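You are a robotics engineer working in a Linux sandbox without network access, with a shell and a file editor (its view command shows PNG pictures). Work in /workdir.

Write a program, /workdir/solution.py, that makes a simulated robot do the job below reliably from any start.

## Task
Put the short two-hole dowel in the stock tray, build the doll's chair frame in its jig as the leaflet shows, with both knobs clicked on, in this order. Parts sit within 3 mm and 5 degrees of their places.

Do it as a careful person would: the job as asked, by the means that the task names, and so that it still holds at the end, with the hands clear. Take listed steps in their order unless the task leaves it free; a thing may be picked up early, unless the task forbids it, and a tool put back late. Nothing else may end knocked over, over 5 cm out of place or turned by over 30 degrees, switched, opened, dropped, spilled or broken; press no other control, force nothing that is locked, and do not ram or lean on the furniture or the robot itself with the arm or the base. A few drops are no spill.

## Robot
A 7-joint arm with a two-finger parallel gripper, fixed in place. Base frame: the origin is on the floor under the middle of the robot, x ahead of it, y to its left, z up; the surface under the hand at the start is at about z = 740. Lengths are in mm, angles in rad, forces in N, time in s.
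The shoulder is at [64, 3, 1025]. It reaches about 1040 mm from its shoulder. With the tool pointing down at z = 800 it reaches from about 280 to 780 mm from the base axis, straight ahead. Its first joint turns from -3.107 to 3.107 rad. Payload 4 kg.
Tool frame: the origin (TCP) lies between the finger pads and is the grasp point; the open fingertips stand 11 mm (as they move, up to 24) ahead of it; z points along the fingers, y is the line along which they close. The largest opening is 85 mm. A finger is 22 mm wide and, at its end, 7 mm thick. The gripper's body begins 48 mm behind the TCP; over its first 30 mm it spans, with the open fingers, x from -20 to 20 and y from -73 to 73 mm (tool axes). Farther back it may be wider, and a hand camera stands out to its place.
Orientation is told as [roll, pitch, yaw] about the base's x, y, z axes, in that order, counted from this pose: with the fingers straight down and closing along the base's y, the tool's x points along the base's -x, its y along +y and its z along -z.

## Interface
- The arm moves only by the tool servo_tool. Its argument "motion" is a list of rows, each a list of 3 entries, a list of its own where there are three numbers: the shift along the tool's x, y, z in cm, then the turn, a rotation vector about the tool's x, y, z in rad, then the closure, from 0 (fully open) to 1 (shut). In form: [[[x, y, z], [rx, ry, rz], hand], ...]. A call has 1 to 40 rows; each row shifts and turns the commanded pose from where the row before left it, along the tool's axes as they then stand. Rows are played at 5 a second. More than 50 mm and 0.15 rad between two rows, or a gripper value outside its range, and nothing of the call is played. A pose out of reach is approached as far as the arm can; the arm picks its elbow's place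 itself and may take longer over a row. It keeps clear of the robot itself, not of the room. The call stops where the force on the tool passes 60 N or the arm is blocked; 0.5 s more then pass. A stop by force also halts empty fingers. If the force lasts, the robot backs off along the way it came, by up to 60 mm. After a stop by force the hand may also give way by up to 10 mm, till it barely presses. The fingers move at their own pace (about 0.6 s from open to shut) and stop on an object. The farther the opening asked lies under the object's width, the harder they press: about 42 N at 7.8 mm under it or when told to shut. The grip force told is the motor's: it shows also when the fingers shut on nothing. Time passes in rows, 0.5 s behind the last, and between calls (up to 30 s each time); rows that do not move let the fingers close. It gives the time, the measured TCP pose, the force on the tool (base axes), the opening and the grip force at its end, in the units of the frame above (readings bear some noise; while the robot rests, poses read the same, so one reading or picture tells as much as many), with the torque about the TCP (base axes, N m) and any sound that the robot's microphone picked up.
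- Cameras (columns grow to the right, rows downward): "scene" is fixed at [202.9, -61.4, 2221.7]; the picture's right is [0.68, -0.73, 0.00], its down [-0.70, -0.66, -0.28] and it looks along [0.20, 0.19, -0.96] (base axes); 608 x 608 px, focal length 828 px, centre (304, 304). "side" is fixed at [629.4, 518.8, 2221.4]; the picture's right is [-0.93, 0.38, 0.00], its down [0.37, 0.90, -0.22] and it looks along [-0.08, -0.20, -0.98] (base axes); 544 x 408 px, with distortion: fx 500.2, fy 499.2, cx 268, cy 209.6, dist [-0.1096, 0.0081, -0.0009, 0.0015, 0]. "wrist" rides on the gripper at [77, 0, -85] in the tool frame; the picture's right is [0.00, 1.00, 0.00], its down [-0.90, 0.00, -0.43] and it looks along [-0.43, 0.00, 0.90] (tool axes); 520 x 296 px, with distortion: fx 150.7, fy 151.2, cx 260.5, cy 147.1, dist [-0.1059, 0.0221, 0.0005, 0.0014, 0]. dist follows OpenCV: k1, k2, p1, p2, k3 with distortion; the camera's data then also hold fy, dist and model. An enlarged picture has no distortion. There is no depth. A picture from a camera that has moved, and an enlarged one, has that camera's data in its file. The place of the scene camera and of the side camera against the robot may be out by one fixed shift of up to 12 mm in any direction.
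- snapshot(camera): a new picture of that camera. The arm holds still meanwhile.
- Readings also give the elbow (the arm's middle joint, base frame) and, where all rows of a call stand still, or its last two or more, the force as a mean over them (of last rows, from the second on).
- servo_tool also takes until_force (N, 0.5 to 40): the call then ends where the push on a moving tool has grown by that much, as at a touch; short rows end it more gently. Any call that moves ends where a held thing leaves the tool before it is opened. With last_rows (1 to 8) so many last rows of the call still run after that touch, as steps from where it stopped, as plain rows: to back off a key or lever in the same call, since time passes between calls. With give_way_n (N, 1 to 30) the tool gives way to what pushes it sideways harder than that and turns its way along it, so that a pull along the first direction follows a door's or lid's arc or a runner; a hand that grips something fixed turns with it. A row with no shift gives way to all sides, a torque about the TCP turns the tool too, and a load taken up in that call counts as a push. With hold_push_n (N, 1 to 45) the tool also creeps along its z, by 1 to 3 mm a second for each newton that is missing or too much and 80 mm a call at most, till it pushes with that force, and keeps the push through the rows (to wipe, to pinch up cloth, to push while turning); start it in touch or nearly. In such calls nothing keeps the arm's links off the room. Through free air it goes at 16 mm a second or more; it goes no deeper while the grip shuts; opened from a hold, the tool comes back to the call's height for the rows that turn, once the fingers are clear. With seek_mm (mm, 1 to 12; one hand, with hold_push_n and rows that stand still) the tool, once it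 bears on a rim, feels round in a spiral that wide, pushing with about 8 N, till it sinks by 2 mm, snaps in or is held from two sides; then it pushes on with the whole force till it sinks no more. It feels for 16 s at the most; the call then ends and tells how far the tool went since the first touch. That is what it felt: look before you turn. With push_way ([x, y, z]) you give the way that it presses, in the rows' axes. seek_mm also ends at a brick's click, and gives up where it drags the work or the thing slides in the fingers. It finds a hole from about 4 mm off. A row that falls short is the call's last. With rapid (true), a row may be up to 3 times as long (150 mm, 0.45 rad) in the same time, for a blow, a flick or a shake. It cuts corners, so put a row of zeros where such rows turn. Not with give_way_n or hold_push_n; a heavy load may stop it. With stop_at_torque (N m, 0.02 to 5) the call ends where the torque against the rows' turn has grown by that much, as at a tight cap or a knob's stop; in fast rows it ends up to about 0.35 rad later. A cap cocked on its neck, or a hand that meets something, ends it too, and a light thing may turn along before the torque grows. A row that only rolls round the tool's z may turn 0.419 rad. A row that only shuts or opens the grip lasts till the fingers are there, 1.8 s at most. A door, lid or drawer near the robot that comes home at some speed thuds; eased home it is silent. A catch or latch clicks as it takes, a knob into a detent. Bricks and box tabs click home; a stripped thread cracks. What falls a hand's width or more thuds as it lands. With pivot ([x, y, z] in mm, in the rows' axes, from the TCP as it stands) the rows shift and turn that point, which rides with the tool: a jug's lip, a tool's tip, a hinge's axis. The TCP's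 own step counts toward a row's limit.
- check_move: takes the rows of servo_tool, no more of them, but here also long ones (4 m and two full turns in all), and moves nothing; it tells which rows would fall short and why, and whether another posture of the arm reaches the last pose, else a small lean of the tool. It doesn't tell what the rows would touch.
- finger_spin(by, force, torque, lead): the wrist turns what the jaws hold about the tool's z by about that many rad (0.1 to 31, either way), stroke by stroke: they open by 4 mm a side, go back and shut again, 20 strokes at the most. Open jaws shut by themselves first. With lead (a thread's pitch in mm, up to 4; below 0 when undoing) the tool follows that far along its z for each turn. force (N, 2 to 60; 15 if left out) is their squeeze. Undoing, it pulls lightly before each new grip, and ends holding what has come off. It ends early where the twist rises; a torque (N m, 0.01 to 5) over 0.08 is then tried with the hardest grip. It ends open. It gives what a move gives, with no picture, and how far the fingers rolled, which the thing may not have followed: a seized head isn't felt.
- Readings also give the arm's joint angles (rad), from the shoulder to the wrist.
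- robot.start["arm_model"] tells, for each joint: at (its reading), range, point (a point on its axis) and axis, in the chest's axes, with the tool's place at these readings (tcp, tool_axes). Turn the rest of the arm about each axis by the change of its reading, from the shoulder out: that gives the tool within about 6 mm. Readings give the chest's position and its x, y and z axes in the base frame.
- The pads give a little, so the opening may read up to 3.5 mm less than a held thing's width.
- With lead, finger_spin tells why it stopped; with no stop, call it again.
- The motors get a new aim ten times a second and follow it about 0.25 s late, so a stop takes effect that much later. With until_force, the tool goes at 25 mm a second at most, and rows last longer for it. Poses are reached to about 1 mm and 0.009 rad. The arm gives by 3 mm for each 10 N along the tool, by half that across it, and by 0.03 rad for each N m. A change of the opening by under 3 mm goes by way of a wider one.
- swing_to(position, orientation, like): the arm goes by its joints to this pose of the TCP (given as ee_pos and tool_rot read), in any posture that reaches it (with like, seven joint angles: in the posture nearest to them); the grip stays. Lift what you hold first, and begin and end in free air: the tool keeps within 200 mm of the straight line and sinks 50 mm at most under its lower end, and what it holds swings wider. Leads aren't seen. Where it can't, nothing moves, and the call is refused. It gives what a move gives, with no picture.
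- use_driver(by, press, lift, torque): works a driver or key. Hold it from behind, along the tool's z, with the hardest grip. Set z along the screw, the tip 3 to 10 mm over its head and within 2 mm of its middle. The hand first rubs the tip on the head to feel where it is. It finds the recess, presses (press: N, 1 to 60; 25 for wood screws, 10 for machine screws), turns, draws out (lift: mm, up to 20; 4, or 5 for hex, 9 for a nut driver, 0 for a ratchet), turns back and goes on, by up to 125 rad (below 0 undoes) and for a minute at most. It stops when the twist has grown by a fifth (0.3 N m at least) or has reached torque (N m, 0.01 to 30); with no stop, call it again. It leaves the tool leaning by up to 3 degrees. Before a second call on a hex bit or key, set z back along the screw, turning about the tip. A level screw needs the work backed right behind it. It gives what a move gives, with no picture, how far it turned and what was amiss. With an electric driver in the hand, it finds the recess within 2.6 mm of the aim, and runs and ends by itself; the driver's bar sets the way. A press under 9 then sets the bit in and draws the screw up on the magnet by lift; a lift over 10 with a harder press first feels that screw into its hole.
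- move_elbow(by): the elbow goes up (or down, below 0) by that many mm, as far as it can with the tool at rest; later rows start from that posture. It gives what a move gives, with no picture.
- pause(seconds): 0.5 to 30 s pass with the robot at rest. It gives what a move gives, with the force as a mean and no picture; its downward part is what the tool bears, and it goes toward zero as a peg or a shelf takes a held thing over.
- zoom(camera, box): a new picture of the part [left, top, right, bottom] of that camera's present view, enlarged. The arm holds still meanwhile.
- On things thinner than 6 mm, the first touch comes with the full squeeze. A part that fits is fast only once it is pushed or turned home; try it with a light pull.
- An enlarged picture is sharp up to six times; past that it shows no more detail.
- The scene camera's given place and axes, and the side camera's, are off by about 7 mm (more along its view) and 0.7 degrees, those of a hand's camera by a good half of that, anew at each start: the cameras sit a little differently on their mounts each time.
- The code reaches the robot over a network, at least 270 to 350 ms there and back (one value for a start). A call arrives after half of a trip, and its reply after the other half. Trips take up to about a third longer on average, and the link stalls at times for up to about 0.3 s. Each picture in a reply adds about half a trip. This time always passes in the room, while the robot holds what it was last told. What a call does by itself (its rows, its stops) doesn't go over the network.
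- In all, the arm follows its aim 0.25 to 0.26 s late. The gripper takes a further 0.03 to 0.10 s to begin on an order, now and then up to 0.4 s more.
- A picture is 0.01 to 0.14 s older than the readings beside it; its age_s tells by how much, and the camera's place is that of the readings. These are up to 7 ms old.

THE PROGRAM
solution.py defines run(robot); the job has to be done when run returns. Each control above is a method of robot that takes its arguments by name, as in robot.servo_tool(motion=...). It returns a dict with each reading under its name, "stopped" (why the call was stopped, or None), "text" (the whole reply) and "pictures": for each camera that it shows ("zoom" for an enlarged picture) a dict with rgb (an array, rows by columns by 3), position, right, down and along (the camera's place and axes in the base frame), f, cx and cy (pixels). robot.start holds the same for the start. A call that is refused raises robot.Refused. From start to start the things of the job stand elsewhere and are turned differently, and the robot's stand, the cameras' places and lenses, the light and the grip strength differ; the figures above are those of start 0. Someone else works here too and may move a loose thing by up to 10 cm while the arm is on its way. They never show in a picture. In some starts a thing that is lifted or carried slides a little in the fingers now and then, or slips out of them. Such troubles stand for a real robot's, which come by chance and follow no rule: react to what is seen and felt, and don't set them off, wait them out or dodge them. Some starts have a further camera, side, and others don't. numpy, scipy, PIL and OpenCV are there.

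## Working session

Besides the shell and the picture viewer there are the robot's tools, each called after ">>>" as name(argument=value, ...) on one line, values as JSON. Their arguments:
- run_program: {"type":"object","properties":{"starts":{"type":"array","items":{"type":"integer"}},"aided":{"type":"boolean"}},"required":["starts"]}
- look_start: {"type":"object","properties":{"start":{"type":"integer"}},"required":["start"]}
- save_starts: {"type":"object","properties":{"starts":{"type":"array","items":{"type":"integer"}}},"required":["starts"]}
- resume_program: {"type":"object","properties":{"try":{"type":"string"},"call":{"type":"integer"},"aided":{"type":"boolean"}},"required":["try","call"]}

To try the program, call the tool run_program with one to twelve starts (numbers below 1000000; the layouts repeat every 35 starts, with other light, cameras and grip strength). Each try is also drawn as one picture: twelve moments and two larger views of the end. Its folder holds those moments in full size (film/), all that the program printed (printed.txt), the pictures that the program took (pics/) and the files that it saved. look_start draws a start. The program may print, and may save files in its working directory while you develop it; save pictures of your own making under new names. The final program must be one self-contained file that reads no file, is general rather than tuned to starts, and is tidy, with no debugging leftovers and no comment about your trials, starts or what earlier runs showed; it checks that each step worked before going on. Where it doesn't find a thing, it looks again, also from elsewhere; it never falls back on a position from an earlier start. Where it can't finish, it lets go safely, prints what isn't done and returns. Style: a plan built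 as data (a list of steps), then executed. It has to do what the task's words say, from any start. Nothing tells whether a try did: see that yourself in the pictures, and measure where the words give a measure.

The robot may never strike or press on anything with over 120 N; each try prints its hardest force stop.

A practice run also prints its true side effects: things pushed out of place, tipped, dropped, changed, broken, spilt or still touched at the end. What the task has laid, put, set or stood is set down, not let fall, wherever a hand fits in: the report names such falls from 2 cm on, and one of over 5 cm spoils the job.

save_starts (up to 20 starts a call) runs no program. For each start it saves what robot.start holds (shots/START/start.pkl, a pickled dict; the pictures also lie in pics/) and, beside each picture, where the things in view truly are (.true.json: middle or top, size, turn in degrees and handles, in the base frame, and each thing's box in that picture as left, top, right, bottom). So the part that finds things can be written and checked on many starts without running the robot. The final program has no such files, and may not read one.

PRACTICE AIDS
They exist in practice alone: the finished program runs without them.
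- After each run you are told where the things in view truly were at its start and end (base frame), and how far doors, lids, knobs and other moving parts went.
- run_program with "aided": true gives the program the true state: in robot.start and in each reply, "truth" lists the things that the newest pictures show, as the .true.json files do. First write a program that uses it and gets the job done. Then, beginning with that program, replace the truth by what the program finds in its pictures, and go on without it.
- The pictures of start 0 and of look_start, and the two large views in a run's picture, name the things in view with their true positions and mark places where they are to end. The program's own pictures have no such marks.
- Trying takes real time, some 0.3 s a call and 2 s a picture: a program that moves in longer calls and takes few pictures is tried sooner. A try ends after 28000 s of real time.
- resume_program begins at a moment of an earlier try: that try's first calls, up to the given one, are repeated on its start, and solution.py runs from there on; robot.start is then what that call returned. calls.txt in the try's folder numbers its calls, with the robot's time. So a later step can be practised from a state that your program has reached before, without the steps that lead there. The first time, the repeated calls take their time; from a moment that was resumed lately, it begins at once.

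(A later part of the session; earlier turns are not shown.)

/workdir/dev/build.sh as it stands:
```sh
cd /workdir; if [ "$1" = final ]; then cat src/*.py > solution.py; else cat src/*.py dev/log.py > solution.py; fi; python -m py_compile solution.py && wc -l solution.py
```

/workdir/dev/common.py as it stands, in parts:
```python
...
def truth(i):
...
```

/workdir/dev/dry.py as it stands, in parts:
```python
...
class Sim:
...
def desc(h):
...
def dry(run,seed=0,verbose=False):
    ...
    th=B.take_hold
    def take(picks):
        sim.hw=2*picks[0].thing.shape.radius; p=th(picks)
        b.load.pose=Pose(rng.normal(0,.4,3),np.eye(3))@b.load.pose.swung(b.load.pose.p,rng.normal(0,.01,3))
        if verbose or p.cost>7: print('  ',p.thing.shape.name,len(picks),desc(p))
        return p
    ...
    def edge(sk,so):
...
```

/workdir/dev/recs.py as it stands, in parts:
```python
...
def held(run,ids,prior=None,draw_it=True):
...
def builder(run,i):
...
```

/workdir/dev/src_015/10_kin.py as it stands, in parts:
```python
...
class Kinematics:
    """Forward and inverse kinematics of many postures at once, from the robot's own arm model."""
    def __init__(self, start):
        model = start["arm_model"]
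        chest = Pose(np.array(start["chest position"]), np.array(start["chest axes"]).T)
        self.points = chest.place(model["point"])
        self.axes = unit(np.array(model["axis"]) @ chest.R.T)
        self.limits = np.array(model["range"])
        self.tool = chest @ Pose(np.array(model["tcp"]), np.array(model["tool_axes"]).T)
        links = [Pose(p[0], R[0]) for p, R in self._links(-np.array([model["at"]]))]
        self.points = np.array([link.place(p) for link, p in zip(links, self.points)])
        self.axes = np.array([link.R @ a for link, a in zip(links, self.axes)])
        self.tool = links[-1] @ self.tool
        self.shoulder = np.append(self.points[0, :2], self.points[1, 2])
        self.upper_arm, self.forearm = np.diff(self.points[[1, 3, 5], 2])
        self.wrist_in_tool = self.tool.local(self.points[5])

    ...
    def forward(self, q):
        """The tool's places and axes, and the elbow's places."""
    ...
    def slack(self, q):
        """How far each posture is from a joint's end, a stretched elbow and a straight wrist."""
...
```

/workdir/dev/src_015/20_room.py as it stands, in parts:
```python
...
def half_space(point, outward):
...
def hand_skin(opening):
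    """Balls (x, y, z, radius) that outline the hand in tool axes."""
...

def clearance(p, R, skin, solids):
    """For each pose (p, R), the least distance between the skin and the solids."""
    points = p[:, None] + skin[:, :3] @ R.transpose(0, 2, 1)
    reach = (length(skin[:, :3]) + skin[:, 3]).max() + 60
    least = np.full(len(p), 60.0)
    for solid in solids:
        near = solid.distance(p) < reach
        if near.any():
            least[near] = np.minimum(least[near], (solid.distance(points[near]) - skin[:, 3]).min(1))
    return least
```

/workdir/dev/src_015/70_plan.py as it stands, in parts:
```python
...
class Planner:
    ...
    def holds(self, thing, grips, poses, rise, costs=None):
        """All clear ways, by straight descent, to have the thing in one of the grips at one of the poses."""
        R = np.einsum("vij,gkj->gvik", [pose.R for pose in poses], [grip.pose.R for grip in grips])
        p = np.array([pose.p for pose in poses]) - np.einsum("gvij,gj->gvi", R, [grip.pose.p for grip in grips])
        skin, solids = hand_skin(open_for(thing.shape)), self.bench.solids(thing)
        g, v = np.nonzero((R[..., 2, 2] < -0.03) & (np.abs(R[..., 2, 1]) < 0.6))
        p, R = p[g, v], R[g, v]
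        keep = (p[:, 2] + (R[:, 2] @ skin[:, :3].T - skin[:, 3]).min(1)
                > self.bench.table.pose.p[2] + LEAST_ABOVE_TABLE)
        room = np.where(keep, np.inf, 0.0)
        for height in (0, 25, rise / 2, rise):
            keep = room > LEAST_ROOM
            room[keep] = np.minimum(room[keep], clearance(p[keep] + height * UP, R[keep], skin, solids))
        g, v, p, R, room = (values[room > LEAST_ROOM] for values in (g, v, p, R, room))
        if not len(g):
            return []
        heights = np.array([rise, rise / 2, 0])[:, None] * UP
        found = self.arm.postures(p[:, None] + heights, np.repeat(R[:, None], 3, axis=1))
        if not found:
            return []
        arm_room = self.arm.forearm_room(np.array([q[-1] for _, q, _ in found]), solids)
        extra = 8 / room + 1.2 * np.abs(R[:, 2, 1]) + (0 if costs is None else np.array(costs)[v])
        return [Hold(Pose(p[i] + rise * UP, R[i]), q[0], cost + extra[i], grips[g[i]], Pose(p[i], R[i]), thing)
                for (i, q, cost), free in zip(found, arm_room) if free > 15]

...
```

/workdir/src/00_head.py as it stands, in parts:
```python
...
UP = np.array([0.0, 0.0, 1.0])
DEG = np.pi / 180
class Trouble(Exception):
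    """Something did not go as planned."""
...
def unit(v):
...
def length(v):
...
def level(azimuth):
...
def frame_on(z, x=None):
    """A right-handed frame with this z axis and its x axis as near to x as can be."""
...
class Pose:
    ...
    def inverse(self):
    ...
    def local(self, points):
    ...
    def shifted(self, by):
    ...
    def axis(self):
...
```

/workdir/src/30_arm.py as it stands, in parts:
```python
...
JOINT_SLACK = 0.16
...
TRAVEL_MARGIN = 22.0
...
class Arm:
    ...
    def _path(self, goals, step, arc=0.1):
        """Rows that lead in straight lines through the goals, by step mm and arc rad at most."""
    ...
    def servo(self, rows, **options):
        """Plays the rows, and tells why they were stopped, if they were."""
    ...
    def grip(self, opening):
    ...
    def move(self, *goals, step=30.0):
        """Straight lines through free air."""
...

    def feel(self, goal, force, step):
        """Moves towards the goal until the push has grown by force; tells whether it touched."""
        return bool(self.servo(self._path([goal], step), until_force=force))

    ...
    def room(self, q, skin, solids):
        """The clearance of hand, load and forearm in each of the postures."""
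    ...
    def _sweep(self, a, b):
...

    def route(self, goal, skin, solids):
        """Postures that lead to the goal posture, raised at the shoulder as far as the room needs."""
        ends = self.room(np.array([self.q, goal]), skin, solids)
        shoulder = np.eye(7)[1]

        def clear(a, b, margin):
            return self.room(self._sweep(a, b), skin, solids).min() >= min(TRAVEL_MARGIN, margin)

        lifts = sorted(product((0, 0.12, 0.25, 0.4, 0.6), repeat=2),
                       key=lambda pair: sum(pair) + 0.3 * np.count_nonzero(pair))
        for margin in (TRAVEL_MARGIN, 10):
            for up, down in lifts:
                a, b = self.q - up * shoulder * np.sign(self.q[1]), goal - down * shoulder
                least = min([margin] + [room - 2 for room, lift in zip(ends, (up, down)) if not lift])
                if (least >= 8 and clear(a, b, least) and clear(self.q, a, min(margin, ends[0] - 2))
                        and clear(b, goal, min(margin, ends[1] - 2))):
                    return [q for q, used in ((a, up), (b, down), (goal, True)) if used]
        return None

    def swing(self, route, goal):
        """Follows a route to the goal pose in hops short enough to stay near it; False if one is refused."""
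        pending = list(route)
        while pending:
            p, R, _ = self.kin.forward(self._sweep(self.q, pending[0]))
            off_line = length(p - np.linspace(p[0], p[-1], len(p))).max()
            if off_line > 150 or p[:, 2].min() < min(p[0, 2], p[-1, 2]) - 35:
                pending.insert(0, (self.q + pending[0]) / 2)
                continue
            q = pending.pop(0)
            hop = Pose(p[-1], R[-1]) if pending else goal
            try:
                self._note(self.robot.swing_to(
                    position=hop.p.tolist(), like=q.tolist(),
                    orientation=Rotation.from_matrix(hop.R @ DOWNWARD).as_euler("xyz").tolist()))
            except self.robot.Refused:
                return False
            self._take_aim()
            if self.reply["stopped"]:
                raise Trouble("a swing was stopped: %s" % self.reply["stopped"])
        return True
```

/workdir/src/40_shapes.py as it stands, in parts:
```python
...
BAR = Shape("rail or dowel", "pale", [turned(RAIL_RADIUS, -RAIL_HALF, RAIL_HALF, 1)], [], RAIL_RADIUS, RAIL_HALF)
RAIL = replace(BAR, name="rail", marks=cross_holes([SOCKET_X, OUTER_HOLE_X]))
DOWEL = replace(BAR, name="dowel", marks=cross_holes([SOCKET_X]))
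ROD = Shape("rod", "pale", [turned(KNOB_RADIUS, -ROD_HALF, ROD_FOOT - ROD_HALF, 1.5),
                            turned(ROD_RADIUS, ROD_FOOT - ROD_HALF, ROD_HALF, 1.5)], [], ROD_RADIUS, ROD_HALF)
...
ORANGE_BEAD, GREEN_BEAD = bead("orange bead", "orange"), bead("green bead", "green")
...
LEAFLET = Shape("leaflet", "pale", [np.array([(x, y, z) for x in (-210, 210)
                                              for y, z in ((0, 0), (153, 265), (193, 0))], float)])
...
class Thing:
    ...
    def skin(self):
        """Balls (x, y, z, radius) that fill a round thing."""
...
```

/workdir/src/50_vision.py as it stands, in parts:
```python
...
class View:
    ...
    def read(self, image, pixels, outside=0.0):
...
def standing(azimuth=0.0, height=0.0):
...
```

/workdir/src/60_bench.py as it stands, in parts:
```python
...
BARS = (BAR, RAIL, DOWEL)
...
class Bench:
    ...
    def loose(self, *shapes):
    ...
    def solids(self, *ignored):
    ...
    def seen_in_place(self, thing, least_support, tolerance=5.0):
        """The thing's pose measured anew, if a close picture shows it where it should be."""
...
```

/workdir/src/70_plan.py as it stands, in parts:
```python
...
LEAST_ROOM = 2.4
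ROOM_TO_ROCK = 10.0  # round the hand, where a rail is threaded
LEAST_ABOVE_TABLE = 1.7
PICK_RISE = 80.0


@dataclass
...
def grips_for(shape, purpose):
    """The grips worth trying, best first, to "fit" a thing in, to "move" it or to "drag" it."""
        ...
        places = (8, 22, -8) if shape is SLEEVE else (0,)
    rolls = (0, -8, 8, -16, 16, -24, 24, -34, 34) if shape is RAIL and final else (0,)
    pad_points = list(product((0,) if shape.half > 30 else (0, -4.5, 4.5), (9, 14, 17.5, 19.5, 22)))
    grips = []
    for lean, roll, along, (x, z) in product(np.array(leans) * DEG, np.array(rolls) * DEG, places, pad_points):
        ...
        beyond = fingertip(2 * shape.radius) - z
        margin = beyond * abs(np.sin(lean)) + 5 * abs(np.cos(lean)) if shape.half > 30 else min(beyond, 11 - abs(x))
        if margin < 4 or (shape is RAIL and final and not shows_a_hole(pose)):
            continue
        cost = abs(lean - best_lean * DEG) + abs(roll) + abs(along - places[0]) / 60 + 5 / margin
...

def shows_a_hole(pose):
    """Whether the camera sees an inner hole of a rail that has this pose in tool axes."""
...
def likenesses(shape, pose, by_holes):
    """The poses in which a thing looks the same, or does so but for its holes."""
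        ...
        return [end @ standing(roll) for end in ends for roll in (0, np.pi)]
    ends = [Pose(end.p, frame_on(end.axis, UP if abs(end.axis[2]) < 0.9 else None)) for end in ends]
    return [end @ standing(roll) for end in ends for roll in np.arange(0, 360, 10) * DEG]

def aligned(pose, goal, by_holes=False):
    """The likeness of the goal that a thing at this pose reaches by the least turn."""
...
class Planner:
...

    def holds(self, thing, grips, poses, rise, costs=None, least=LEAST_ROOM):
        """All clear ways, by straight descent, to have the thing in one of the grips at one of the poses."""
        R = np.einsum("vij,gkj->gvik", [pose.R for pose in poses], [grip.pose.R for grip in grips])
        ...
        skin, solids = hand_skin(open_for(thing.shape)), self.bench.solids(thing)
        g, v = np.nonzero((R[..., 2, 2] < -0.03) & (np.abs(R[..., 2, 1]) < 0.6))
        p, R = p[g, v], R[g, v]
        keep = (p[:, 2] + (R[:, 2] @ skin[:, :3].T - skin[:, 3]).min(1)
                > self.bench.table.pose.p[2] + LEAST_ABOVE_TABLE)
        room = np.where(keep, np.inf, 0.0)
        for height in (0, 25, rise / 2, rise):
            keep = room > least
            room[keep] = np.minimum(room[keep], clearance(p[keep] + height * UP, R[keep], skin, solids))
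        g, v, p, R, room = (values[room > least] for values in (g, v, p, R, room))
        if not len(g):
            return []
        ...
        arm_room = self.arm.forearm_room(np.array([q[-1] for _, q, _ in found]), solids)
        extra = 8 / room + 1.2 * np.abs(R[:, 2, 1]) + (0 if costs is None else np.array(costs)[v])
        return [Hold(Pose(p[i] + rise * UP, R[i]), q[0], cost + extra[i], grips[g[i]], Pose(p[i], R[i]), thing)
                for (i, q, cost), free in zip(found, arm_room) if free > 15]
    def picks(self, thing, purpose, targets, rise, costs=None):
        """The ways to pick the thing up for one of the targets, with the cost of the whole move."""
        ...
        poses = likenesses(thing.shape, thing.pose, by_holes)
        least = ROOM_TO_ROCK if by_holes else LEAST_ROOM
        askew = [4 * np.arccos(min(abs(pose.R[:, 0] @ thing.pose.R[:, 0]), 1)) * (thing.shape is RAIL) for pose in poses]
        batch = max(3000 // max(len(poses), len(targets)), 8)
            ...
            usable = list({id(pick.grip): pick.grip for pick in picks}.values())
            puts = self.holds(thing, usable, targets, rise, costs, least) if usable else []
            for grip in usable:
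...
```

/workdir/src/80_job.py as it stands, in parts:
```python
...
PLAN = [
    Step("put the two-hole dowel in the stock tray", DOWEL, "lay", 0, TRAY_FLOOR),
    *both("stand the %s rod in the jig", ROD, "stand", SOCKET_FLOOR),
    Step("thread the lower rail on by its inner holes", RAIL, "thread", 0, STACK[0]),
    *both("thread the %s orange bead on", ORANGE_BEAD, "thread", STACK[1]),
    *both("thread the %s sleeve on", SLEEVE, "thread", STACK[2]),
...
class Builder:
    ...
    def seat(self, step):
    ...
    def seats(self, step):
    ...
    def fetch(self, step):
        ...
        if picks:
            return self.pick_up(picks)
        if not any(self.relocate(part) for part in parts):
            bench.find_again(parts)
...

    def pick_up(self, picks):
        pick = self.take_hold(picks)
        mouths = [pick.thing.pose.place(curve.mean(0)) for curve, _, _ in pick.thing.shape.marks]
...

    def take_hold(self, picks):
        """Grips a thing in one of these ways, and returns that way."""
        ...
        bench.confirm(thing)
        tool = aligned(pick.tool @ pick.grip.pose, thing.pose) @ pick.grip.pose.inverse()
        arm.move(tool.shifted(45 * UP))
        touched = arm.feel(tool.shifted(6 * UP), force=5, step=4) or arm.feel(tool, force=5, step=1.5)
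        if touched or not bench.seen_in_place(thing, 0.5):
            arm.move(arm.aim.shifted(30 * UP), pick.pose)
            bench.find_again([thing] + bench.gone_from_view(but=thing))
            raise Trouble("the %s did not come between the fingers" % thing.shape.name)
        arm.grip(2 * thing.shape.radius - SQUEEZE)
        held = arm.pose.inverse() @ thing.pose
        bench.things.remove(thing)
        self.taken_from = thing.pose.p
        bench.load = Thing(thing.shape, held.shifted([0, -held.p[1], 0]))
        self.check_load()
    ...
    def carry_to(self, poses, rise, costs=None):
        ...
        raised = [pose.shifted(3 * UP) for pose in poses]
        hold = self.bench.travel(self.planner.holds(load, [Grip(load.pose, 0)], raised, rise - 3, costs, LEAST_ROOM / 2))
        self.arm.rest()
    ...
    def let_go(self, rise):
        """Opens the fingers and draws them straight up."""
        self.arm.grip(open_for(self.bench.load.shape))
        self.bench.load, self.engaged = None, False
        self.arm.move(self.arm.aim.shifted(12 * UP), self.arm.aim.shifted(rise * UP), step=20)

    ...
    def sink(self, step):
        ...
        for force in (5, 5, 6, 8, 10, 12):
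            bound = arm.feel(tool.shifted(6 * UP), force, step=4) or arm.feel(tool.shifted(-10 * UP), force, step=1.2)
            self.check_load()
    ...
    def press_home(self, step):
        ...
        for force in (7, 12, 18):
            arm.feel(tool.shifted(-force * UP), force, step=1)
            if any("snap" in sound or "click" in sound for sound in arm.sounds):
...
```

```bash
cd /workdir && python - <<'E'
p='src/70_plan.py'; s=open(p).read()
s=s.replace('''    def holds(self, thing, grips, poses, rise, costs=None, least=LEAST_ROOM):
        """All clear ways, by straight descent, to have the thing in one of the grips at one of the poses."""''','''    def holds(self, thing, grips, poses, rise, costs=None, play=0.0):
        """All clear ways, by straight descent, to have the thing in one of the grips at one of the poses.

        play is an angle by which the hand must be free to swing there; below 0 it eases the margins.
        """''')
s=s.replace('''        g, v = np.nonzero((R[..., 2, 2] < -0.03)''','''        skin[:, 3] += play * length(skin[:, :3])
        g, v = np.nonzero((R[..., 2, 2] < -0.03)''')
s=s.replace("keep = room > least\n","keep = room > LEAST_ROOM\n").replace("(values[room > least] for","(values[room > LEAST_ROOM] for")
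s=s.replace('''        least = ROOM_TO_ROCK if by_holes else LEAST_ROOM
''','').replace("rise, costs, least)","rise, costs, RAIL_PLAY * by_holes)")
s=s.replace("ROOM_TO_ROCK = 10.0  # round the hand, where a rail is threaded\n","RAIL_PLAY = 0.025\nLEEWAY = -0.025  # the play that a plan may lose on the way\n")
s=s.replace("rolls = (0, -8, 8, -16, 16, -24, 24, -34, 34) if","rolls = (0, -8, 8, -16, 16, -21, 21, -26, 26, -34, 34) if")
open(p,'w').write(s)
p='src/80_job.py'; s=open(p).read()
s=s.replace("raised, rise - 3, costs, LEAST_ROOM / 2))","raised, rise - 3, costs, LEEWAY))")
s=s.replace('''        tool = aligned(pick.tool @ pick.grip.pose, thing.pose) @ pick.grip.pose.inverse()
''','''        pose = aligned(pick.tool @ pick.grip.pose, thing.pose, by_holes)
        if not self.planner.holds(thing, [pick.grip], [pose], PICK_RISE, play=LEEWAY):
            raise Trouble("seen from close by, the %s needs another grip" % thing.shape.name)
        tool = pose @ pick.grip.pose.inverse()
''')
s=s.replace('''        held = arm.pose.inverse() @ thing.pose
''','''        held = arm.pose.inverse() @ (thing.pose if thing.shape is RAIL else pose)
''')
s=s.replace("bench.load = Thing(thing.shape, held.shifted","bench.load = Thing(BAR if thing.shape is DOWEL else thing.shape, held.shifted")
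s=s.replace("    def take_hold(self, picks):","    def take_hold(self, picks, by_holes=False):")
s=s.replace('''    def pick_up(self, picks):
        pick = self.take_hold(picks)''','''    def pick_up(self, picks, by_holes=False):
        pick = self.take_hold(picks, by_holes)''')
s=s.replace("            return self.pick_up(picks)\n","            return self.pick_up(picks, step.shape is RAIL)\n")
open(p,'w').write(s)
E
sed -i 's/def take(picks):/def take(picks,*a):/; s/p=th(picks)/p=th(picks,*a)/' dev/dry.py
export OMP_NUM_THREADS=1; (V=1 python dev/dry.py 020_start16 020_start20 > /tmp/d1.txt 2>&1 &  V=1 python dev/dry.py 020_start29 016_start2 > /tmp/d2.txt 2>&1; wait); cat /tmp/d1.txt /tmp/d2.txt
```

```text
020_start16 []
   dowel 664 lean 90 roll 0 p[ 6.  0. 14.] tilt 0 yroll 0 cost 5.4
   rod 286 lean 85 roll 0 p[10.  0.  8.] tilt 5 yroll 0 cost 2.4
   rod 146 lean 85 roll 0 p[10.  0. 19.] tilt 5 yroll 0 cost 3.9
   rail 8 lean 98 roll 16 p[ 0.  0. 20.] tilt 15 yroll 13 cost 5.9
   orange bead 29 lean 53 roll 0 p[-4.  0. 18.] tilt 53 yroll 0 cost 3.8
   orange bead 11 lean 53 roll 0 p[-4.  0. 18.] tilt 53 yroll 0 cost 4.3
   sleeve 1589 lean 42 roll 0 p[-5.  0. 15.] tilt 42 yroll 0 cost 2.2
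   sleeve 1002 lean 42 roll 0 p[-5.  0. 15.] tilt 42 yroll 0 cost 2.0
   green bead 175 lean 30 roll 0 p[-4.  0. 18.] tilt 30 yroll 0 cost 3.1
   green bead 68 lean 42 roll 0 p[-4.  0. 18.] tilt 42 yroll 0 cost 3.2
   rail 40 lean 72 roll 0 p[-122.    0.   59.] tilt 18 yroll 0 cost 0.4
   left at [  31. -159.   12.]
thread the upper rail on by its inner holes: the rail had to be moved first
   rail 252 lean 82 roll 0 p[ 0.  0. 18.] tilt 8 yroll -0 cost 1.8
   knob 4247 lean 15 roll 0 p[-1.  0. 17.] tilt 15 yroll 0 cost 1.9
   knob 2240 lean 15 roll 0 p[-1.  0. 17.] tilt 15 yroll 0 cost 1.9
   cpu 205 swings 73
020_start20 []
   dowel 2472 lean 60 roll 0 p[ 0.  0. 20.] tilt 29 yroll 0 cost 5.1
   work loose
   rod 418 lean 75 roll 0 p[10.  0. 11.] tilt 15 yroll 0 cost 2.2
   rod 174 lean 75 roll 0 p[10.  0. 17.] tilt 18 yroll -10 cost 3.9
   rail 80 lean 108 roll -16 p[-32.   0.   9.] tilt 24 yroll -12 cost 5.9
   work loose
   orange bead 58 lean 53 roll 0 p[-4.  0. 18.] tilt 53 yroll 0 cost 3.4
   orange bead 16 lean 53 roll 0 p[-4.  0. 18.] tilt 53 yroll -0 cost 4.0
   sleeve 1489 lean 42 roll 0 p[-5.  0. 15.] tilt 42 yroll 0 cost 2.0
   sleeve 1220 lean 42 roll 0 p[-5.  0. 15.] tilt 42 yroll 0 cost 1.8
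   green bead 255 lean 30 roll 0 p[-4.  0. 18.] tilt 30 yroll 0 cost 3.0
   green bead 119 lean 30 roll 0 p[-4.  0. 18.] tilt 30 yroll 0 cost 2.9
   rail 288 lean 90 roll 0 p[ 0.  0. 14.] tilt 3 yroll -3 cost 2.5
   knob 2435 lean 15 roll 0 p[-1.  0. 17.] tilt 15 yroll -0 cost 2.1
   knob 685 lean 0 roll 0 p[-0.  0. 17.] tilt 0 yroll 0 cost 3.0
   cpu 218 swings 71
020_start29 []
   dowel 882 lean 90 roll 0 p[-6.  0. 14.] tilt 5 yroll 0 cost 5.4
   edge rail or dowel [-7.04] [-40.  20.  30.] [35.33]
   rod 184 lean 75 roll 0 p[10.  0. 11.] tilt 18 yroll -10 cost 2.5
   rod 68 lean 85 roll 0 p[10.  0. 19.] tilt 5 yroll 0 cost 3.8
   rail 334 lean 98 roll 16 p[ 0.  0. 20.] tilt 17 yroll 15 cost 5.2
   orange bead 23 lean -40 roll 0 p[ 4.  0. 18.] tilt 40 yroll 0 cost 5.0
thread the second orange bead on: there is no clear way to go
thread the second orange bead on: there is no clear way to go
thread the second orange bead on: there is no clear way to go
thread the second orange bead on: there is no clear way to go
  FAILED all attempts to thread the second orange bead on failed
   cpu 144 swings 29
016_start2 []
   dowel 396 lean 90 roll 0 p[-34.   0.  14.] tilt 0 yroll 0 cost 4.5
   rod 56 lean 85 roll 0 p[10.  0. 17.] tilt 21 yroll -20 cost 3.4
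   rod 22 lean 85 roll 0 p[10.  0. 19.] tilt 11 yroll -10 cost 4.4
   rail 228 lean 98 roll -16 p[ 0.  0. 20.] tilt 17 yroll -15 cost 4.6
   orange bead 50 lean 53 roll 0 p[-4.  0. 18.] tilt 53 yroll -0 cost 2.4
   orange bead 25 lean 53 roll 0 p[-4.  0. 18.] tilt 53 yroll 0 cost 2.5
   sleeve 1915 lean 42 roll 0 p[-5.  0. 15.] tilt 42 yroll 0 cost 1.7
   sleeve 1009 lean 42 roll 0 p[-5.  0. 20.] tilt 42 yroll -0 cost 2.1
   green bead 145 lean 30 roll 0 p[-4.  0. 18.] tilt 30 yroll -0 cost 3.0
   green bead 46 lean 30 roll 0 p[-4.  0. 18.] tilt 30 yroll 0 cost 3.0
   rail 12 lean 45 roll 0 p[-24.   0.  44.] tilt 45 yroll 0 cost 7.8
   left at [-368. -145.   12.]
thread the upper rail on by its inner holes: the rail had to be moved first
   rail 360 lean 98 roll 0 p[ 0.  0. 14.] tilt 8 yroll 0 cost 1.5
   knob 681 lean 30 roll 0 p[-6.  0. 20.] tilt 30 yroll -0 cost 2.8
   knob 193 lean 30 roll 0 p[-1.  0. 20.] tilt 30 yroll -0 cost 2.6
   cpu 175 swings 71
```

```bash
cd /workdir && cat > /tmp/t.py <<'E'
exec(open('/workdir/dev/dry.py').read())
B0=builder('020_start29',11); B=B0; b=B.bench
for s in PLAN[:5]:
    t=min(b.loose(s.shape),key=lambda t:length(t.pose.p-b.jig.pose.p)*(-1 if s.shape is ORANGE_BEAD else 1)); b.things.remove(t); b.things.append(Thing(s.shape,B.seat(s),True))
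s=PLAN[5]; t=b.loose(s.shape)[0]; print(b.jig.pose.local(t.pose.p))
P=B.planner.picks(t,'fit',B.seats(s),s.rise)
sk=hand_skin(33); so=b.solids()+[half_space(795*UP,UP)]
for p in P: print(desc(p),b.arm.room(p.posture[None],sk,so), np.argmin([b.arm.room(p.posture[None],sk,[x]) for x in so]),len(so))
E
python /tmp/t.py | head -30
```

```text
[11.58 71.25 11.  ]
lean 53 roll 0 p[-4.  0. 20.] tilt 53 yroll -0 cost 5.2 [28.89] 28 29
lean 53 roll 0 p[-4.  0. 20.] tilt 53 yroll -0 cost 5.5 [28.92] 28 29
lean 53 roll 0 p[-4.  0. 20.] tilt 53 yroll -0 cost 4.6 [28.6] 28 29
lean -40 roll 0 p[ 4.  0. 18.] tilt 40 yroll 0 cost 4.8 [27.85] 28 29
lean -40 roll 0 p[ 4.  0. 18.] tilt 40 yroll 0 cost 5.0 [27.85] 28 29
lean -40 roll 0 p[ 4.  0. 18.] tilt 40 yroll 0 cost 5.5 [27.43] 28 29
lean -40 roll 0 p[ 4.  0. 18.] tilt 40 yroll 0 cost 5.5 [27.52] 28 29
lean -40 roll 0 p[ 4.  0. 20.] tilt 40 yroll 0 cost 5.0 [29.38] 28 29
lean -40 roll 0 p[ 4.  0. 20.] tilt 40 yroll 0 cost 5.2 [29.38] 28 29
lean -40 roll 0 p[ 4.  0. 20.] tilt 40 yroll 0 cost 6.1 [19.5] 23 29
lean -40 roll 0 p[ 4.  0. 20.] tilt 40 yroll 0 cost 6.1 [17.18] 23 29
lean -40 roll 0 p[ 4.  0. 20.] tilt 40 yroll 0 cost 6.9 [14.55] 23 29
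lean -40 roll 0 p[ 4.  0. 20.] tilt 40 yroll 0 cost 6.3 [11.67] 25 29
lean -40 roll 0 p[ 4.  0. 20.] tilt 40 yroll 0 cost 5.7 [28.96] 28 29
lean -40 roll 0 p[ 4.  0. 20.] tilt 40 yroll 0 cost 5.7 [29.05] 28 29
lean -40 roll 0 p[ 4.  0. 20.] tilt 40 yroll 0 cost 6.5 [20.11] 23 29
lean -40 roll 0 p[ 4.  0. 20.] tilt 40 yroll 0 cost 6.5 [17.42] 23 29
lean -40 roll 0 p[ 4.  0. 20.] tilt 40 yroll 0 cost 7.3 [15.16] 23 29
lean -40 roll 0 p[ 4.  0. 20.] tilt 40 yroll 0 cost 6.8 [11.23] 25 29
```

```bash
cd /workdir && python - <<'E'
p='src/30_arm.py'; s=open(p).read()
a=s.index("    def route(self, goal, skin, solids):"); b=s.index("    def swing(self, route, goal):")
s=s[:a]+'''    def _above(self, q):
        """This posture raised at the shoulder or straight up by various amounts, each with a cost."""
        heights = np.array([70, 150, 230])
        p, R, _ = self.kin.forward(np.tile(q, (len(heights), 1)))
        lifted = self.kin.inverse(p + heights[:, None] * UP, R, q[2], np.sign(q[5]))
        return ([(q - angle * np.sign(q[1]) * np.eye(7)[1], 0.3 + angle) for angle in (0.12, 0.25, 0.4, 0.6)]
                + [(other, 0.3 + height / 450) for other, height in zip(lifted, heights)
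                   if self.kin.slack(other) > JOINT_SLACK / 2 and np.abs(other - q).max() < 0.9])

    def route(self, goal, skin, solids):
        """Postures that lead to the goal posture, by way of raised ones as far as the room needs."""
        def room(a, b):
            return self.room(self._sweep(a, b), skin, solids).min()

        def exits(q, margin):
            least = min(margin, room(q, q) - 2)
            return [(q, 0, least)] * (least >= 8) + [
                (other, cost, margin) for other, cost in self._above(q) if room(q, other) >= least]

        for margin in (TRAVEL_MARGIN, 10):
            pairs = product(exits(self.q, margin), exits(goal, margin))
            for (a, up, least_a), (b, down, least_b) in sorted(pairs, key=lambda pair: pair[0][1] + pair[1][1]):
                if room(a, b) >= min(least_a, least_b):
                    return [q for q, used in ((a, up), (b, down), (goal, True)) if used]
        return None

'''+s[b:]
s=s.replace("return [(q, 0, least)] * (least >= 8) + [","return [(q, 0, least)] * bool(least >= 8) + [")
open(p,'w').write(s)
E
export OMP_NUM_THREADS=1; (V=1 python dev/dry.py 020_start29 016_start0 016_start4 > /tmp/d1.txt 2>&1 &  python dev/dry.py 016_start7 016_start8 016_start9 > /tmp/d2.txt 2>&1; wait); cat /tmp/d1.txt /tmp/d2.txt
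```

```text
020_start29 []
   dowel 882 lean 90 roll 0 p[-6.  0. 14.] tilt 5 yroll 0 cost 5.4
   edge rail or dowel [-7.04] [-40.  20.  30.] [35.33]
   rod 184 lean 75 roll 0 p[10.  0. 11.] tilt 18 yroll -10 cost 2.5
   rod 68 lean 85 roll 0 p[10.  0. 19.] tilt 5 yroll 0 cost 3.8
   rail 334 lean 98 roll 16 p[ 0.  0. 20.] tilt 17 yroll 15 cost 5.2
   orange bead 23 lean -40 roll 0 p[ 4.  0. 18.] tilt 40 yroll 0 cost 5.0
   orange bead 4 lean -40 roll 0 p[ 4.  0. 20.] tilt 40 yroll -0 cost 6.1
   sleeve 2163 lean 42 roll 0 p[-5.  0. 15.] tilt 42 yroll -0 cost 1.8
   sleeve 1199 lean 42 roll 0 p[-5.  0. 15.] tilt 42 yroll 0 cost 1.9
   green bead 444 lean 30 roll 0 p[-4.  0. 18.] tilt 30 yroll 0 cost 3.0
   green bead 298 lean 15 roll 0 p[ 0.  0. 18.] tilt 15 yroll -0 cost 3.4
   rail 4 lean 90 roll 16 p[-34.   0.  19.] tilt 17 yroll 17 cost 4.5
   edge rail [-29.91] [-60.  20.  30.] [26.54]
   knob 3872 lean 15 roll 0 p[-1.  0. 17.] tilt 15 yroll -0 cost 2.0
   knob 2066 lean 15 roll 0 p[-1.  0. 17.] tilt 15 yroll -0 cost 2.2
   cpu 188 swings 68
016_start0 []
   dowel 696 lean 90 roll 0 p[ 0.  0. 14.] tilt 0 yroll 0 cost 4.5
   rod 26 lean 85 roll 0 p[30.  0. 15.] tilt 21 yroll -20 cost 3.9
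   edge None [5.5] [ 0.  0. 30.] [33.58]
   rod 8 lean 85 roll 0 p[30.  0. 17.] tilt 11 yroll -10 cost 5.2
   edge None [6.49] [ 0.  0. 30.] [35.06]
   rail 218 lean 98 roll -16 p[ 0.  0. 20.] tilt 20 yroll -18 cost 4.8
   orange bead 41 lean 53 roll 0 p[-4.  0. 18.] tilt 53 yroll -0 cost 2.8
   orange bead 29 lean -40 roll 0 p[ 4.  0. 18.] tilt 40 yroll 0 cost 4.4
   sleeve 2154 lean 42 roll 0 p[-5.  0. 15.] tilt 42 yroll -0 cost 1.7
   sleeve 1272 lean 42 roll 0 p[-5.  0. 15.] tilt 42 yroll -0 cost 1.8
   green bead 183 lean 30 roll 0 p[-4.  0. 18.] tilt 30 yroll -0 cost 3.1
   green bead 72 lean 30 roll 0 p[-4.  0. 18.] tilt 30 yroll 0 cost 3.4
thread the upper rail on by its inner holes: the rail cannot be gripped where it lies
thread the upper rail on by its inner holes: the rail cannot be gripped where it lies
thread the upper rail on by its inner holes: the rail cannot be gripped where it lies
thread the upper rail on by its inner holes: the rail cannot be gripped where it lies
  FAILED all attempts to thread the upper rail on by its inner holes failed
   cpu 172 swings 55
016_start4 []
   dowel 2160 lean 90 roll 0 p[ 0.  0. 14.] tilt 0 yroll 0 cost 4.7
   rod 414 lean 85 roll 0 p[10.  0.  8.] tilt 5 yroll 0 cost 2.1
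   rod 156 lean 75 roll 0 p[10.  0. 17.] tilt 15 yroll 0 cost 3.5
   rail 406 lean 98 roll 16 p[ 0.  0. 18.] tilt 18 yroll 17 cost 4.9
   orange bead 35 lean 53 roll 0 p[-4.  0. 18.] tilt 53 yroll -0 cost 3.3
   orange bead 8 lean 53 roll 0 p[-4.  0. 18.] tilt 53 yroll -0 cost 3.1
   sleeve 2198 lean 42 roll 0 p[-5.  0. 15.] tilt 42 yroll -0 cost 1.8
   sleeve 1095 lean 42 roll 0 p[-5.  0. 15.] tilt 42 yroll 0 cost 1.6
   green bead 106 lean 30 roll 0 p[-4.  0. 18.] tilt 30 yroll 0 cost 3.5
   green bead 30 lean 30 roll 0 p[ 0.  0. 20.] tilt 30 yroll -0 cost 4.1
   rail 146 lean 108 roll 0 p[ 0.  0. 18.] tilt 18 yroll -2 cost 1.8
   knob 3476 lean 15 roll 0 p[-1.  0. 17.] tilt 15 yroll -0 cost 2.0
   knob 2130 lean 15 roll 0 p[-1.  0. 17.] tilt 15 yroll -0 cost 2.3
   cpu 216 swings 69
016_start7 []
   cpu 162 swings 64
016_start8 []
   left at [-435. -215.   11.]
thread the second orange bead on: the orange bead had to be moved first
thread the upper rail on by its inner holes: the rail cannot be gripped where it lies
thread the upper rail on by its inner holes: the rail cannot be gripped where it lies
thread the upper rail on by its inner holes: the rail cannot be gripped where it lies
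thread the upper rail on by its inner holes: the rail cannot be gripped where it lies
  FAILED all attempts to thread the upper rail on by its inner holes failed
   cpu 183 swings 55
016_start9 []
   cpu 199 swings 69
```

```bash
cd /workdir
cat > /tmp/t.py <<'E'
exec(open('/workdir/dev/dry.py').read())
for run in ('016_start0','016_start8','016_start2','020_start29'):
    B=builder(run,11); b=B.bench; t=max(b.loose(RAIL),key=lambda t:length(t.pose.p-b.arm.kin.shoulder)); T=b.table.pose
    b.things=[x for x in b.things if x is t or x.shape not in (RAIL,ROD,DOWEL)]
    out=unit((t.pose.p-b.arm.kin.shoulder)*(1-UP))
    print(run,'half',b.table.half,'rail',T.local(t.pose.p),t.pose.axis@T.R,'x',t.pose.R[:,0]@T.R,'r',length((t.pose.p-b.arm.kin.shoulder)[:2]).round(),'out',out@T.R,'leaflet',T.local(b.loose(LEAFLET)[0].pose.p),'arm',b.arm.kin.upper_arm,b.arm.kin.forearm,b.arm.kin.shoulder)
    for purpose in ('move','drag'):
        G=grips_for(RAIL,purpose); P=likenesses(RAIL,t.pose,False)
        po=b.arm.postures; cnt=[]
        def spy(p,R):
            cnt.append(len(p)); w=p+R@b.arm.kin.wrist_in_tool; d=length(w-b.arm.kin.shoulder).max(1); i=d.argmin(); print('   least wrist dist',d.min().round(),'tilt',np.degrees(np.arccos(-R[i,0,2,2])).round(),'yroll',np.degrees(np.arcsin(R[i,0,2,1])).round()); return po(p,R)
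        b.arm.postures=spy
        H=B.planner.holds(t,G,P,80); b.arm.postures=po
        print('  ',purpose,'clear',cnt,'holds',len(H),desc(min(H,key=lambda h:h.cost+h.grip.cost)) if H else '')
E
python /tmp/t.py
```

```text
016_start0 half [537.5 355. ] rail [330.97 107.11  12.5 ] [-0.99  0.11 -0.  ] x [ 0.    0.04 -1.  ] r 866.0 out [0.51 0.86 0.  ] leaflet [-49.5 117.    0. ] arm 420.78576057814234 314.39267248279634 [  59.9    -0.08 1025.  ]
   least wrist dist 794.0 tilt 13.0 yroll -10.0
   move clear [342] holds 0 
   least wrist dist 766.0 tilt 13.0 yroll -10.0
   drag clear [324] holds 0 
016_start8 half [530. 345.] rail [407.01  38.53  12.5 ] [-0.83  0.55 -0.  ] x [-0.01 -0.01  1.  ] r 838.0 out [0.6 0.8 0. ] leaflet [  6. 131.   0.] arm 420.72010562482706 314.32644636398754 [  60.1     0.01 1024.8 ]
   least wrist dist 791.0 tilt 10.0 yroll -10.0
   move clear [158] holds 0 
   least wrist dist 791.0 tilt 13.0 yroll -10.0
   drag clear [200] holds 0 
016_start2 half [532.5 345. ] rail [304.38  24.58  12.5 ] [-0.99 -0.12  0.  ] x [ 0.   -0.03  1.  ] r 849.0 out [0.54 0.84 0.  ] leaflet [ 23.5 111.    0. ] arm 420.6906120880765 314.3729683210845 [  60.2     0.02 1024.9 ]
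   least wrist dist 709.0 tilt 45.0 yroll 0.0
   move clear [462] holds 48 lean 135 roll 0 p[ 0.  0. 20.] tilt 45 yroll 0 cost 1.7
   least wrist dist 678.0 tilt 45.0 yroll 0.0
   drag clear [386] holds 76 lean 45 roll 0 p[-71.   0.  90.] tilt 45 yroll 0 cost 0.5
020_start29 half [520. 340.] rail [423.64  15.28  12.5 ] [-0.88  0.47 -0.  ] x [-0.01 -0.02  1.  ] r 798.0 out [0.66 0.75 0.  ] leaflet [52. 40.  0.] arm 420.7578304271069 314.30017510720813 [  60.3    0.  1024.9]
   least wrist dist 738.0 tilt 13.0 yroll -10.0
   move clear [100] holds 0 
   least wrist dist 732.0 tilt 13.0 yroll -10.0
   drag clear [72] holds 0 
```

```bash
cd /workdir && cat > /tmp/t.py <<'E'
exec(open('/workdir/dev/common.py').read())
S=np.array([60,0,1025.])
for i in range(35):
    s,T=truth(i); S=np.array([Kinematics(s).shoulder])[0]; seen=set(); out=[]
    for t in T:
        if 'hole' in t['name'] and 'centre' in t:
            c=np.array(t['centre']); k=tuple((c/5).round())
            if k in seen: continue
            seen.add(k); r=length((c-S)[:2])
            if r<745: continue
            ax=level(t['yaw']*DEG); n=np.cross(UP,ax); n*=np.sign(n@(c-S)); res=[]
            for maxp,maxa in ((0,0),(18,13),(30,34),(45,34),(30,125)):
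                best=99
                for ph in np.arange(0,45,1):
                    P,A=np.meshgrid(np.linspace(-maxp,maxp,19)*DEG,np.linspace(-maxa,maxa,9))
                    z=np.sin(P)[...,None]*ax+np.cos(P)[...,None]*(np.sin(ph*DEG)*n-np.cos(ph*DEG)*UP)
                    w=c+A[...,None]*ax-330*z
                    if np.maximum(length(w+80*UP-S),length(w-S)).min()<726: best=ph; break
                res.append(best)
            out.append('%s r%.0f z%.0f perp%.0f roll %s'%(t['name'][:9],r,c[2],n@(c-S),np.array(res)))
    if out: print(i,out)
E
python /tmp/t.py
```

```text
0 ['four-hole r866 z753 perp788 roll [30 21 18 17 15]']
1 ['four-hole r786 z765 perp714 roll [15  7  2  0  0]']
2 ['four-hole r849 z753 perp648 roll [33 15  4  0  0]']
3 ['four-hole r762 z765 perp727 roll [10  5  2  1  2]']
5 ['four-hole r754 z753 perp678 roll [8 0 0 0 0]']
7 ['four-hole r790 z753 perp760 roll [14 10  9  9  8]']
8 ['four-hole r838 z753 perp837 roll [22 22 22 22 22]']
10 ['four-hole r771 z765 perp610 roll [14  0  0  0  0]']
11 ['four-hole r842 z753 perp704 roll [28 15  7  2  2]']
12 ['four-hole r807 z753 perp780 roll [17 13 12 12 12]']
23 ['four-hole r794 z753 perp640 roll [18  4  0  0  0]']
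24 ['four-hole r771 z765 perp723 roll [12  5  2  0  1]']
26 ['four-hole r824 z753 perp723 roll [23 12  7  3  3]']
27 ['four-hole r852 z753 perp696 roll [31 16  8  2  1]']
29 ['four-hole r797 z753 perp776 roll [15 12 11 11 11]']
30 ['four-hole r793 z765 perp726 roll [16  8  4  1  2]']
31 ['four-hole r754 z765 perp537 roll [11  0  0  0  0]']
32 ['four-hole r818 z753 perp816 roll [19 18 18 18 18]']
```

```bash
cd /workdir && python - <<'E'
p='src/30_arm.py'; s=open(p).read()
s=s.replace('''    def feel(self, goal, force, step):
        """Moves towards the goal until the push has grown by force; tells whether it touched."""
        return bool(self.servo(self._path([goal], step), until_force=force))''','''    def feel(self, *goals, force, step):
        """Moves through the goals until the push has grown by force; tells whether it touched."""
        return bool(self.servo(self._path(goals, step), until_force=force))''')
open(p,'w').write(s)

p='src/20_room.py'; s=open(p).read()
s=s.replace('''def clearance(p, R, skin, solids):''','''def way_out(R):
    """The steepest way up in the plane of the pads: open fingers come and go along it."""
    return unit(UP - R[..., 2:, 1] * R[..., 1])


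def clearance(p, R, skin, solids):''')
open(p,'w').write(s)

p='src/70_plan.py'; s=open(p).read()
s=s.replace('''    pad_points = list(product((0,) if shape.half > 30 else (0, -4.5, 4.5), (9, 14, 17.5, 19.5, 22)))
''','''    shallow = shape in BARS and not final  # a far bar may be only within reach of the fingertips
    pad_points = list(product((0,) if shape.half > 30 else (0, -4.5, 4.5),
                              (9, 14, 17.5, 19.5, 22) + (20.7, 22.8, 24.3) * shallow))
''')
s=s.replace('''        margin = beyond * abs(np.sin(lean)) + 5 * abs(np.cos(lean)) if shape.half > 30 else min(beyond, 11 - abs(x))
        if margin < 4 or (shape is RAIL and final and not shows_a_hole(pose)):
''','''        margin = min(beyond, 11 - abs(x))
        if shape.half > 30:
            margin = beyond * abs(np.sin(lean)) + (7 if shallow else 5) * abs(np.cos(lean))
        if margin < (2.9 if shallow else 4) or (shape is RAIL and final and not shows_a_hole(pose)):
''')
s=s.replace('''    ends = [Pose(end.p, frame_on(end.axis, UP if abs(end.axis[2]) < 0.9 else None)) for end in ends]
    return [end @ standing(roll) for end in ends for roll in np.arange(0, 360, 10) * DEG]''','''    ends = [Pose(end.p, frame_on(end.axis, UP if abs(end.axis[2]) < 0.9 else None)) for end in ends]
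    return [end @ standing(roll) for end in ends for roll in np.arange(0, 360, 4 if shape is RAIL else 10) * DEG]''')
s=s.replace('''        keep = (p[:, 2] + (R[:, 2] @ skin[:, :3].T - skin[:, 3]).min(1)
                > self.bench.table.pose.p[2] + LEAST_ABOVE_TABLE)
        room = np.where(keep, np.inf, 0.0)
        for height in (0, 25, rise / 2, rise):
            keep = room > LEAST_ROOM
            room[keep] = np.minimum(room[keep], clearance(p[keep] + height * UP, R[keep], skin, solids))
        g, v, p, R, room = (values[room > LEAST_ROOM] for values in (g, v, p, R, room))
''','''        lowest = p[:, 2] + (R[:, 2] @ skin[:, :3].T - skin[:, 3]).min(1) - self.bench.table.pose.p[2]
        room = np.where(lowest > (0 if thing.shape in BARS else LEAST_ABOVE_TABLE), np.inf, 0.0)
        room[length(p + R @ self.arm.kin.wrist_in_tool - self.arm.kin.shoulder) > self.arm.kin.reach] = 0
        for shift in (0 * UP, SLIDE_IN * way_out(R), rise / 2 * UP, rise * UP):
            keep = room > LEAST_ROOM
            room[keep] = np.minimum(room[keep], clearance((p + shift)[keep], R[keep], skin, solids))
        g, v, p, R, room, lowest = (values[room > LEAST_ROOM] for values in (g, v, p, R, room, lowest))
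''')
s=s.replace('''        extra = 8 / room + 1.2 * np.abs(R[:, 2, 1]) + (0 if costs is None else np.array(costs)[v])
''','''        extra = 8 / room + 1.2 * np.abs(R[:, 2, 1]) + (LEAST_ABOVE_TABLE - lowest).clip(0)
        extra += 0 if costs is None else np.array(costs)[v]
''')
s=s.replace("PICK_RISE = 80.0\n","PICK_RISE = 80.0\nSLIDE_IN = 22.0  # the last stretch to a grip, along the pads\n")
open(p,'w').write(s)

p='src/10_kin.py'; s=open(p).read()
s=s.replace('''        self.wrist_in_tool =''','''        self.reach = self.upper_arm + self.forearm
        self.wrist_in_tool =''')
open(p,'w').write(s)

p='src/80_job.py'; s=open(p).read()
s=s.replace('''        touched = arm.feel(tool.shifted(6 * UP), force=5, step=4) or arm.feel(tool, force=5, step=1.5)
        if touched or not bench.seen_in_place(thing, 0.5):
            arm.move(arm.aim.shifted(30 * UP), pick.pose)
''','''        out = way_out(tool.R)
        if not arm.feel(tool.shifted(SLIDE_IN * out), tool.shifted(6 * out), force=5, step=4):
            arm.feel(tool, force=4, step=1.2)
        if length(arm.pose.p - tool.p) > 2.6 or not bench.seen_in_place(thing, 0.5):
            arm.move(arm.aim.shifted(SLIDE_IN * out), pick.pose)
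''')
s=s.replace('''        """Opens the fingers and draws them straight up."""''','''        """Opens the fingers and draws them up."""''')
s=s.replace('''        self.arm.move(self.arm.aim.shifted(12 * UP), self.arm.aim.shifted(rise * UP), step=20)''','''        tool = self.arm.aim
        clear = tool.shifted(SLIDE_IN * way_out(tool.R))
        self.arm.move(clear, Pose(np.append(clear.p[:2], tool.p[2] + rise), tool.R), step=15)''')
s=s.replace("arm.feel(tool.shifted(6 * UP), force, step=4) or arm.feel(tool.shifted(-10 * UP), force, step=1.2)","(arm.feel(tool.shifted(6 * UP), force=force, step=4)\n                     or arm.feel(tool.shifted(-10 * UP), force=force, step=1.2))")
s=s.replace("arm.feel(tool.shifted(-force * UP), force, step=1)","arm.feel(tool.shifted(-force * UP), force=force, step=1)")
open(p,'w').write(s)
E
grep -n "feel(" src/*.py | grep -v "force=" ; export OMP_NUM_THREADS=1; (V=1 python dev/dry.py 016_start0 016_start12 > /tmp/d1.txt 2>&1 &  V=1 python dev/dry.py 016_start8 016_start11 > /tmp/d2.txt 2>&1; wait); cat /tmp/d1.txt /tmp/d2.txt | grep -v "sleeve\|green\|knob"
```

```text
src/30_arm.py:91:    def feel(self, *goals, force, step):
016_start0 []
   dowel 1032 lean 90 roll 0 p[ 0.  0. 14.] tilt 0 yroll 0 cost 4.5
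   rod 26 lean 85 roll 0 p[30.  0. 15.] tilt 21 yroll -20 cost 3.9
   edge None [5.51] [ 0.  0. 30.] [33.58]
   rod 8 lean 85 roll 0 p[30.  0. 17.] tilt 11 yroll -10 cost 5.2
   edge None [6.54] [ 0.  0. 30.] [35.07]
   rail 218 lean 98 roll -16 p[ 0.  0. 20.] tilt 20 yroll -18 cost 4.8
   orange bead 41 lean 53 roll 0 p[-4.  0. 18.] tilt 53 yroll -0 cost 2.8
   orange bead 29 lean -40 roll 0 p[ 4.  0. 18.] tilt 40 yroll 0 cost 4.4
   rail 44 lean 60 roll 0 p[ 0.  0. 24.] tilt 36 yroll 20 cost 8.9
   left at [ 258. -260.   12.]
thread the upper rail on by its inner holes: the rail had to be moved first
   rail 556 lean 90 roll 0 p[ 0.  0. 14.] tilt 0 yroll -0 cost 1.1
   cpu 176 swings 71
016_start12 []
   dowel 828 lean 90 roll 0 p[ 0.  0. 14.] tilt 0 yroll 0 cost 4.0
   rod 198 lean 85 roll 0 p[10.  0. 13.] tilt 11 yroll -10 cost 2.4
   rod 72 lean 85 roll 0 p[10.  0. 19.] tilt 5 yroll 0 cost 3.5
   rail 347 lean 98 roll 16 p[ 0.  0. 18.] tilt 18 yroll 16 cost 4.6
   orange bead 54 lean 53 roll 0 p[-4.  0. 18.] tilt 53 yroll -0 cost 2.4
   orange bead 20 lean 53 roll 0 p[-4.  0. 18.] tilt 53 yroll 0 cost 3.9
   rail 42 lean 90 roll 16 p[-34.   0.  19.] tilt 18 yroll 18 cost 4.4
   cpu 150 swings 71
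016_start8 []
   dowel 1010 lean 90 roll 0 p[ 0.  0. 14.] tilt 0 yroll 0 cost 4.4
   rod 134 lean 85 roll 0 p[10.  0. 13.] tilt 11 yroll -10 cost 2.7
   rod 48 lean 85 roll 0 p[10.  0. 19.] tilt 5 yroll 0 cost 4.1
   rail 236 lean 98 roll 16 p[ 0.  0. 20.] tilt 17 yroll 15 cost 4.6
   orange bead 32 lean 53 roll 0 p[-4.  0. 18.] tilt 53 yroll -0 cost 2.7
   orange bead 58 lean 30 roll 0 p[ 0.  0. 20.] tilt 30 yroll -0 cost 4.9
   left at [-435. -215.   11.]
thread the second orange bead on: the orange bead had to be moved first
   orange bead 30 lean 53 roll 0 p[-4.  0. 18.] tilt 53 yroll 0 cost 2.6
   rail 8 lean 90 roll 21 p[-34.   0.  19.] tilt 22 yroll 22 cost 6.8
   edge rail [3.99] [20. 20. 30.] [32.2]
   cpu 179 swings 68
016_start11 []
   dowel 264 lean 90 roll 0 p[ 0.  0. 18.] tilt 0 yroll 0 cost 4.0
   rod 42 lean 85 roll 0 p[10.  0. 17.] tilt 21 yroll -20 cost 3.5
   rod 20 lean 85 roll 0 p[10.  0. 19.] tilt 11 yroll -10 cost 4.5
   rail 186 lean 98 roll 16 p[ 0.  0. 18.] tilt 19 yroll 17 cost 4.4
   orange bead 71 lean 53 roll 0 p[-4.  0. 18.] tilt 53 yroll 0 cost 2.5
   orange bead 22 lean 53 roll 0 p[-4.  0. 18.] tilt 53 yroll -0 cost 2.6
   rail 160 lean 60 roll 0 p[11.  0. 16.] tilt 32 yroll 12 cost 7.8
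   left at [-338. -188.   12.]
thread the upper rail on by its inner holes: the rail had to be moved first
   rail 551 lean 82 roll 0 p[ 0.  0. 14.] tilt 8 yroll 0 cost 1.5
   cpu 186 swings 79
```

```bash
cd /workdir && sh dev/build.sh
```

```text
1998 solution.py
```

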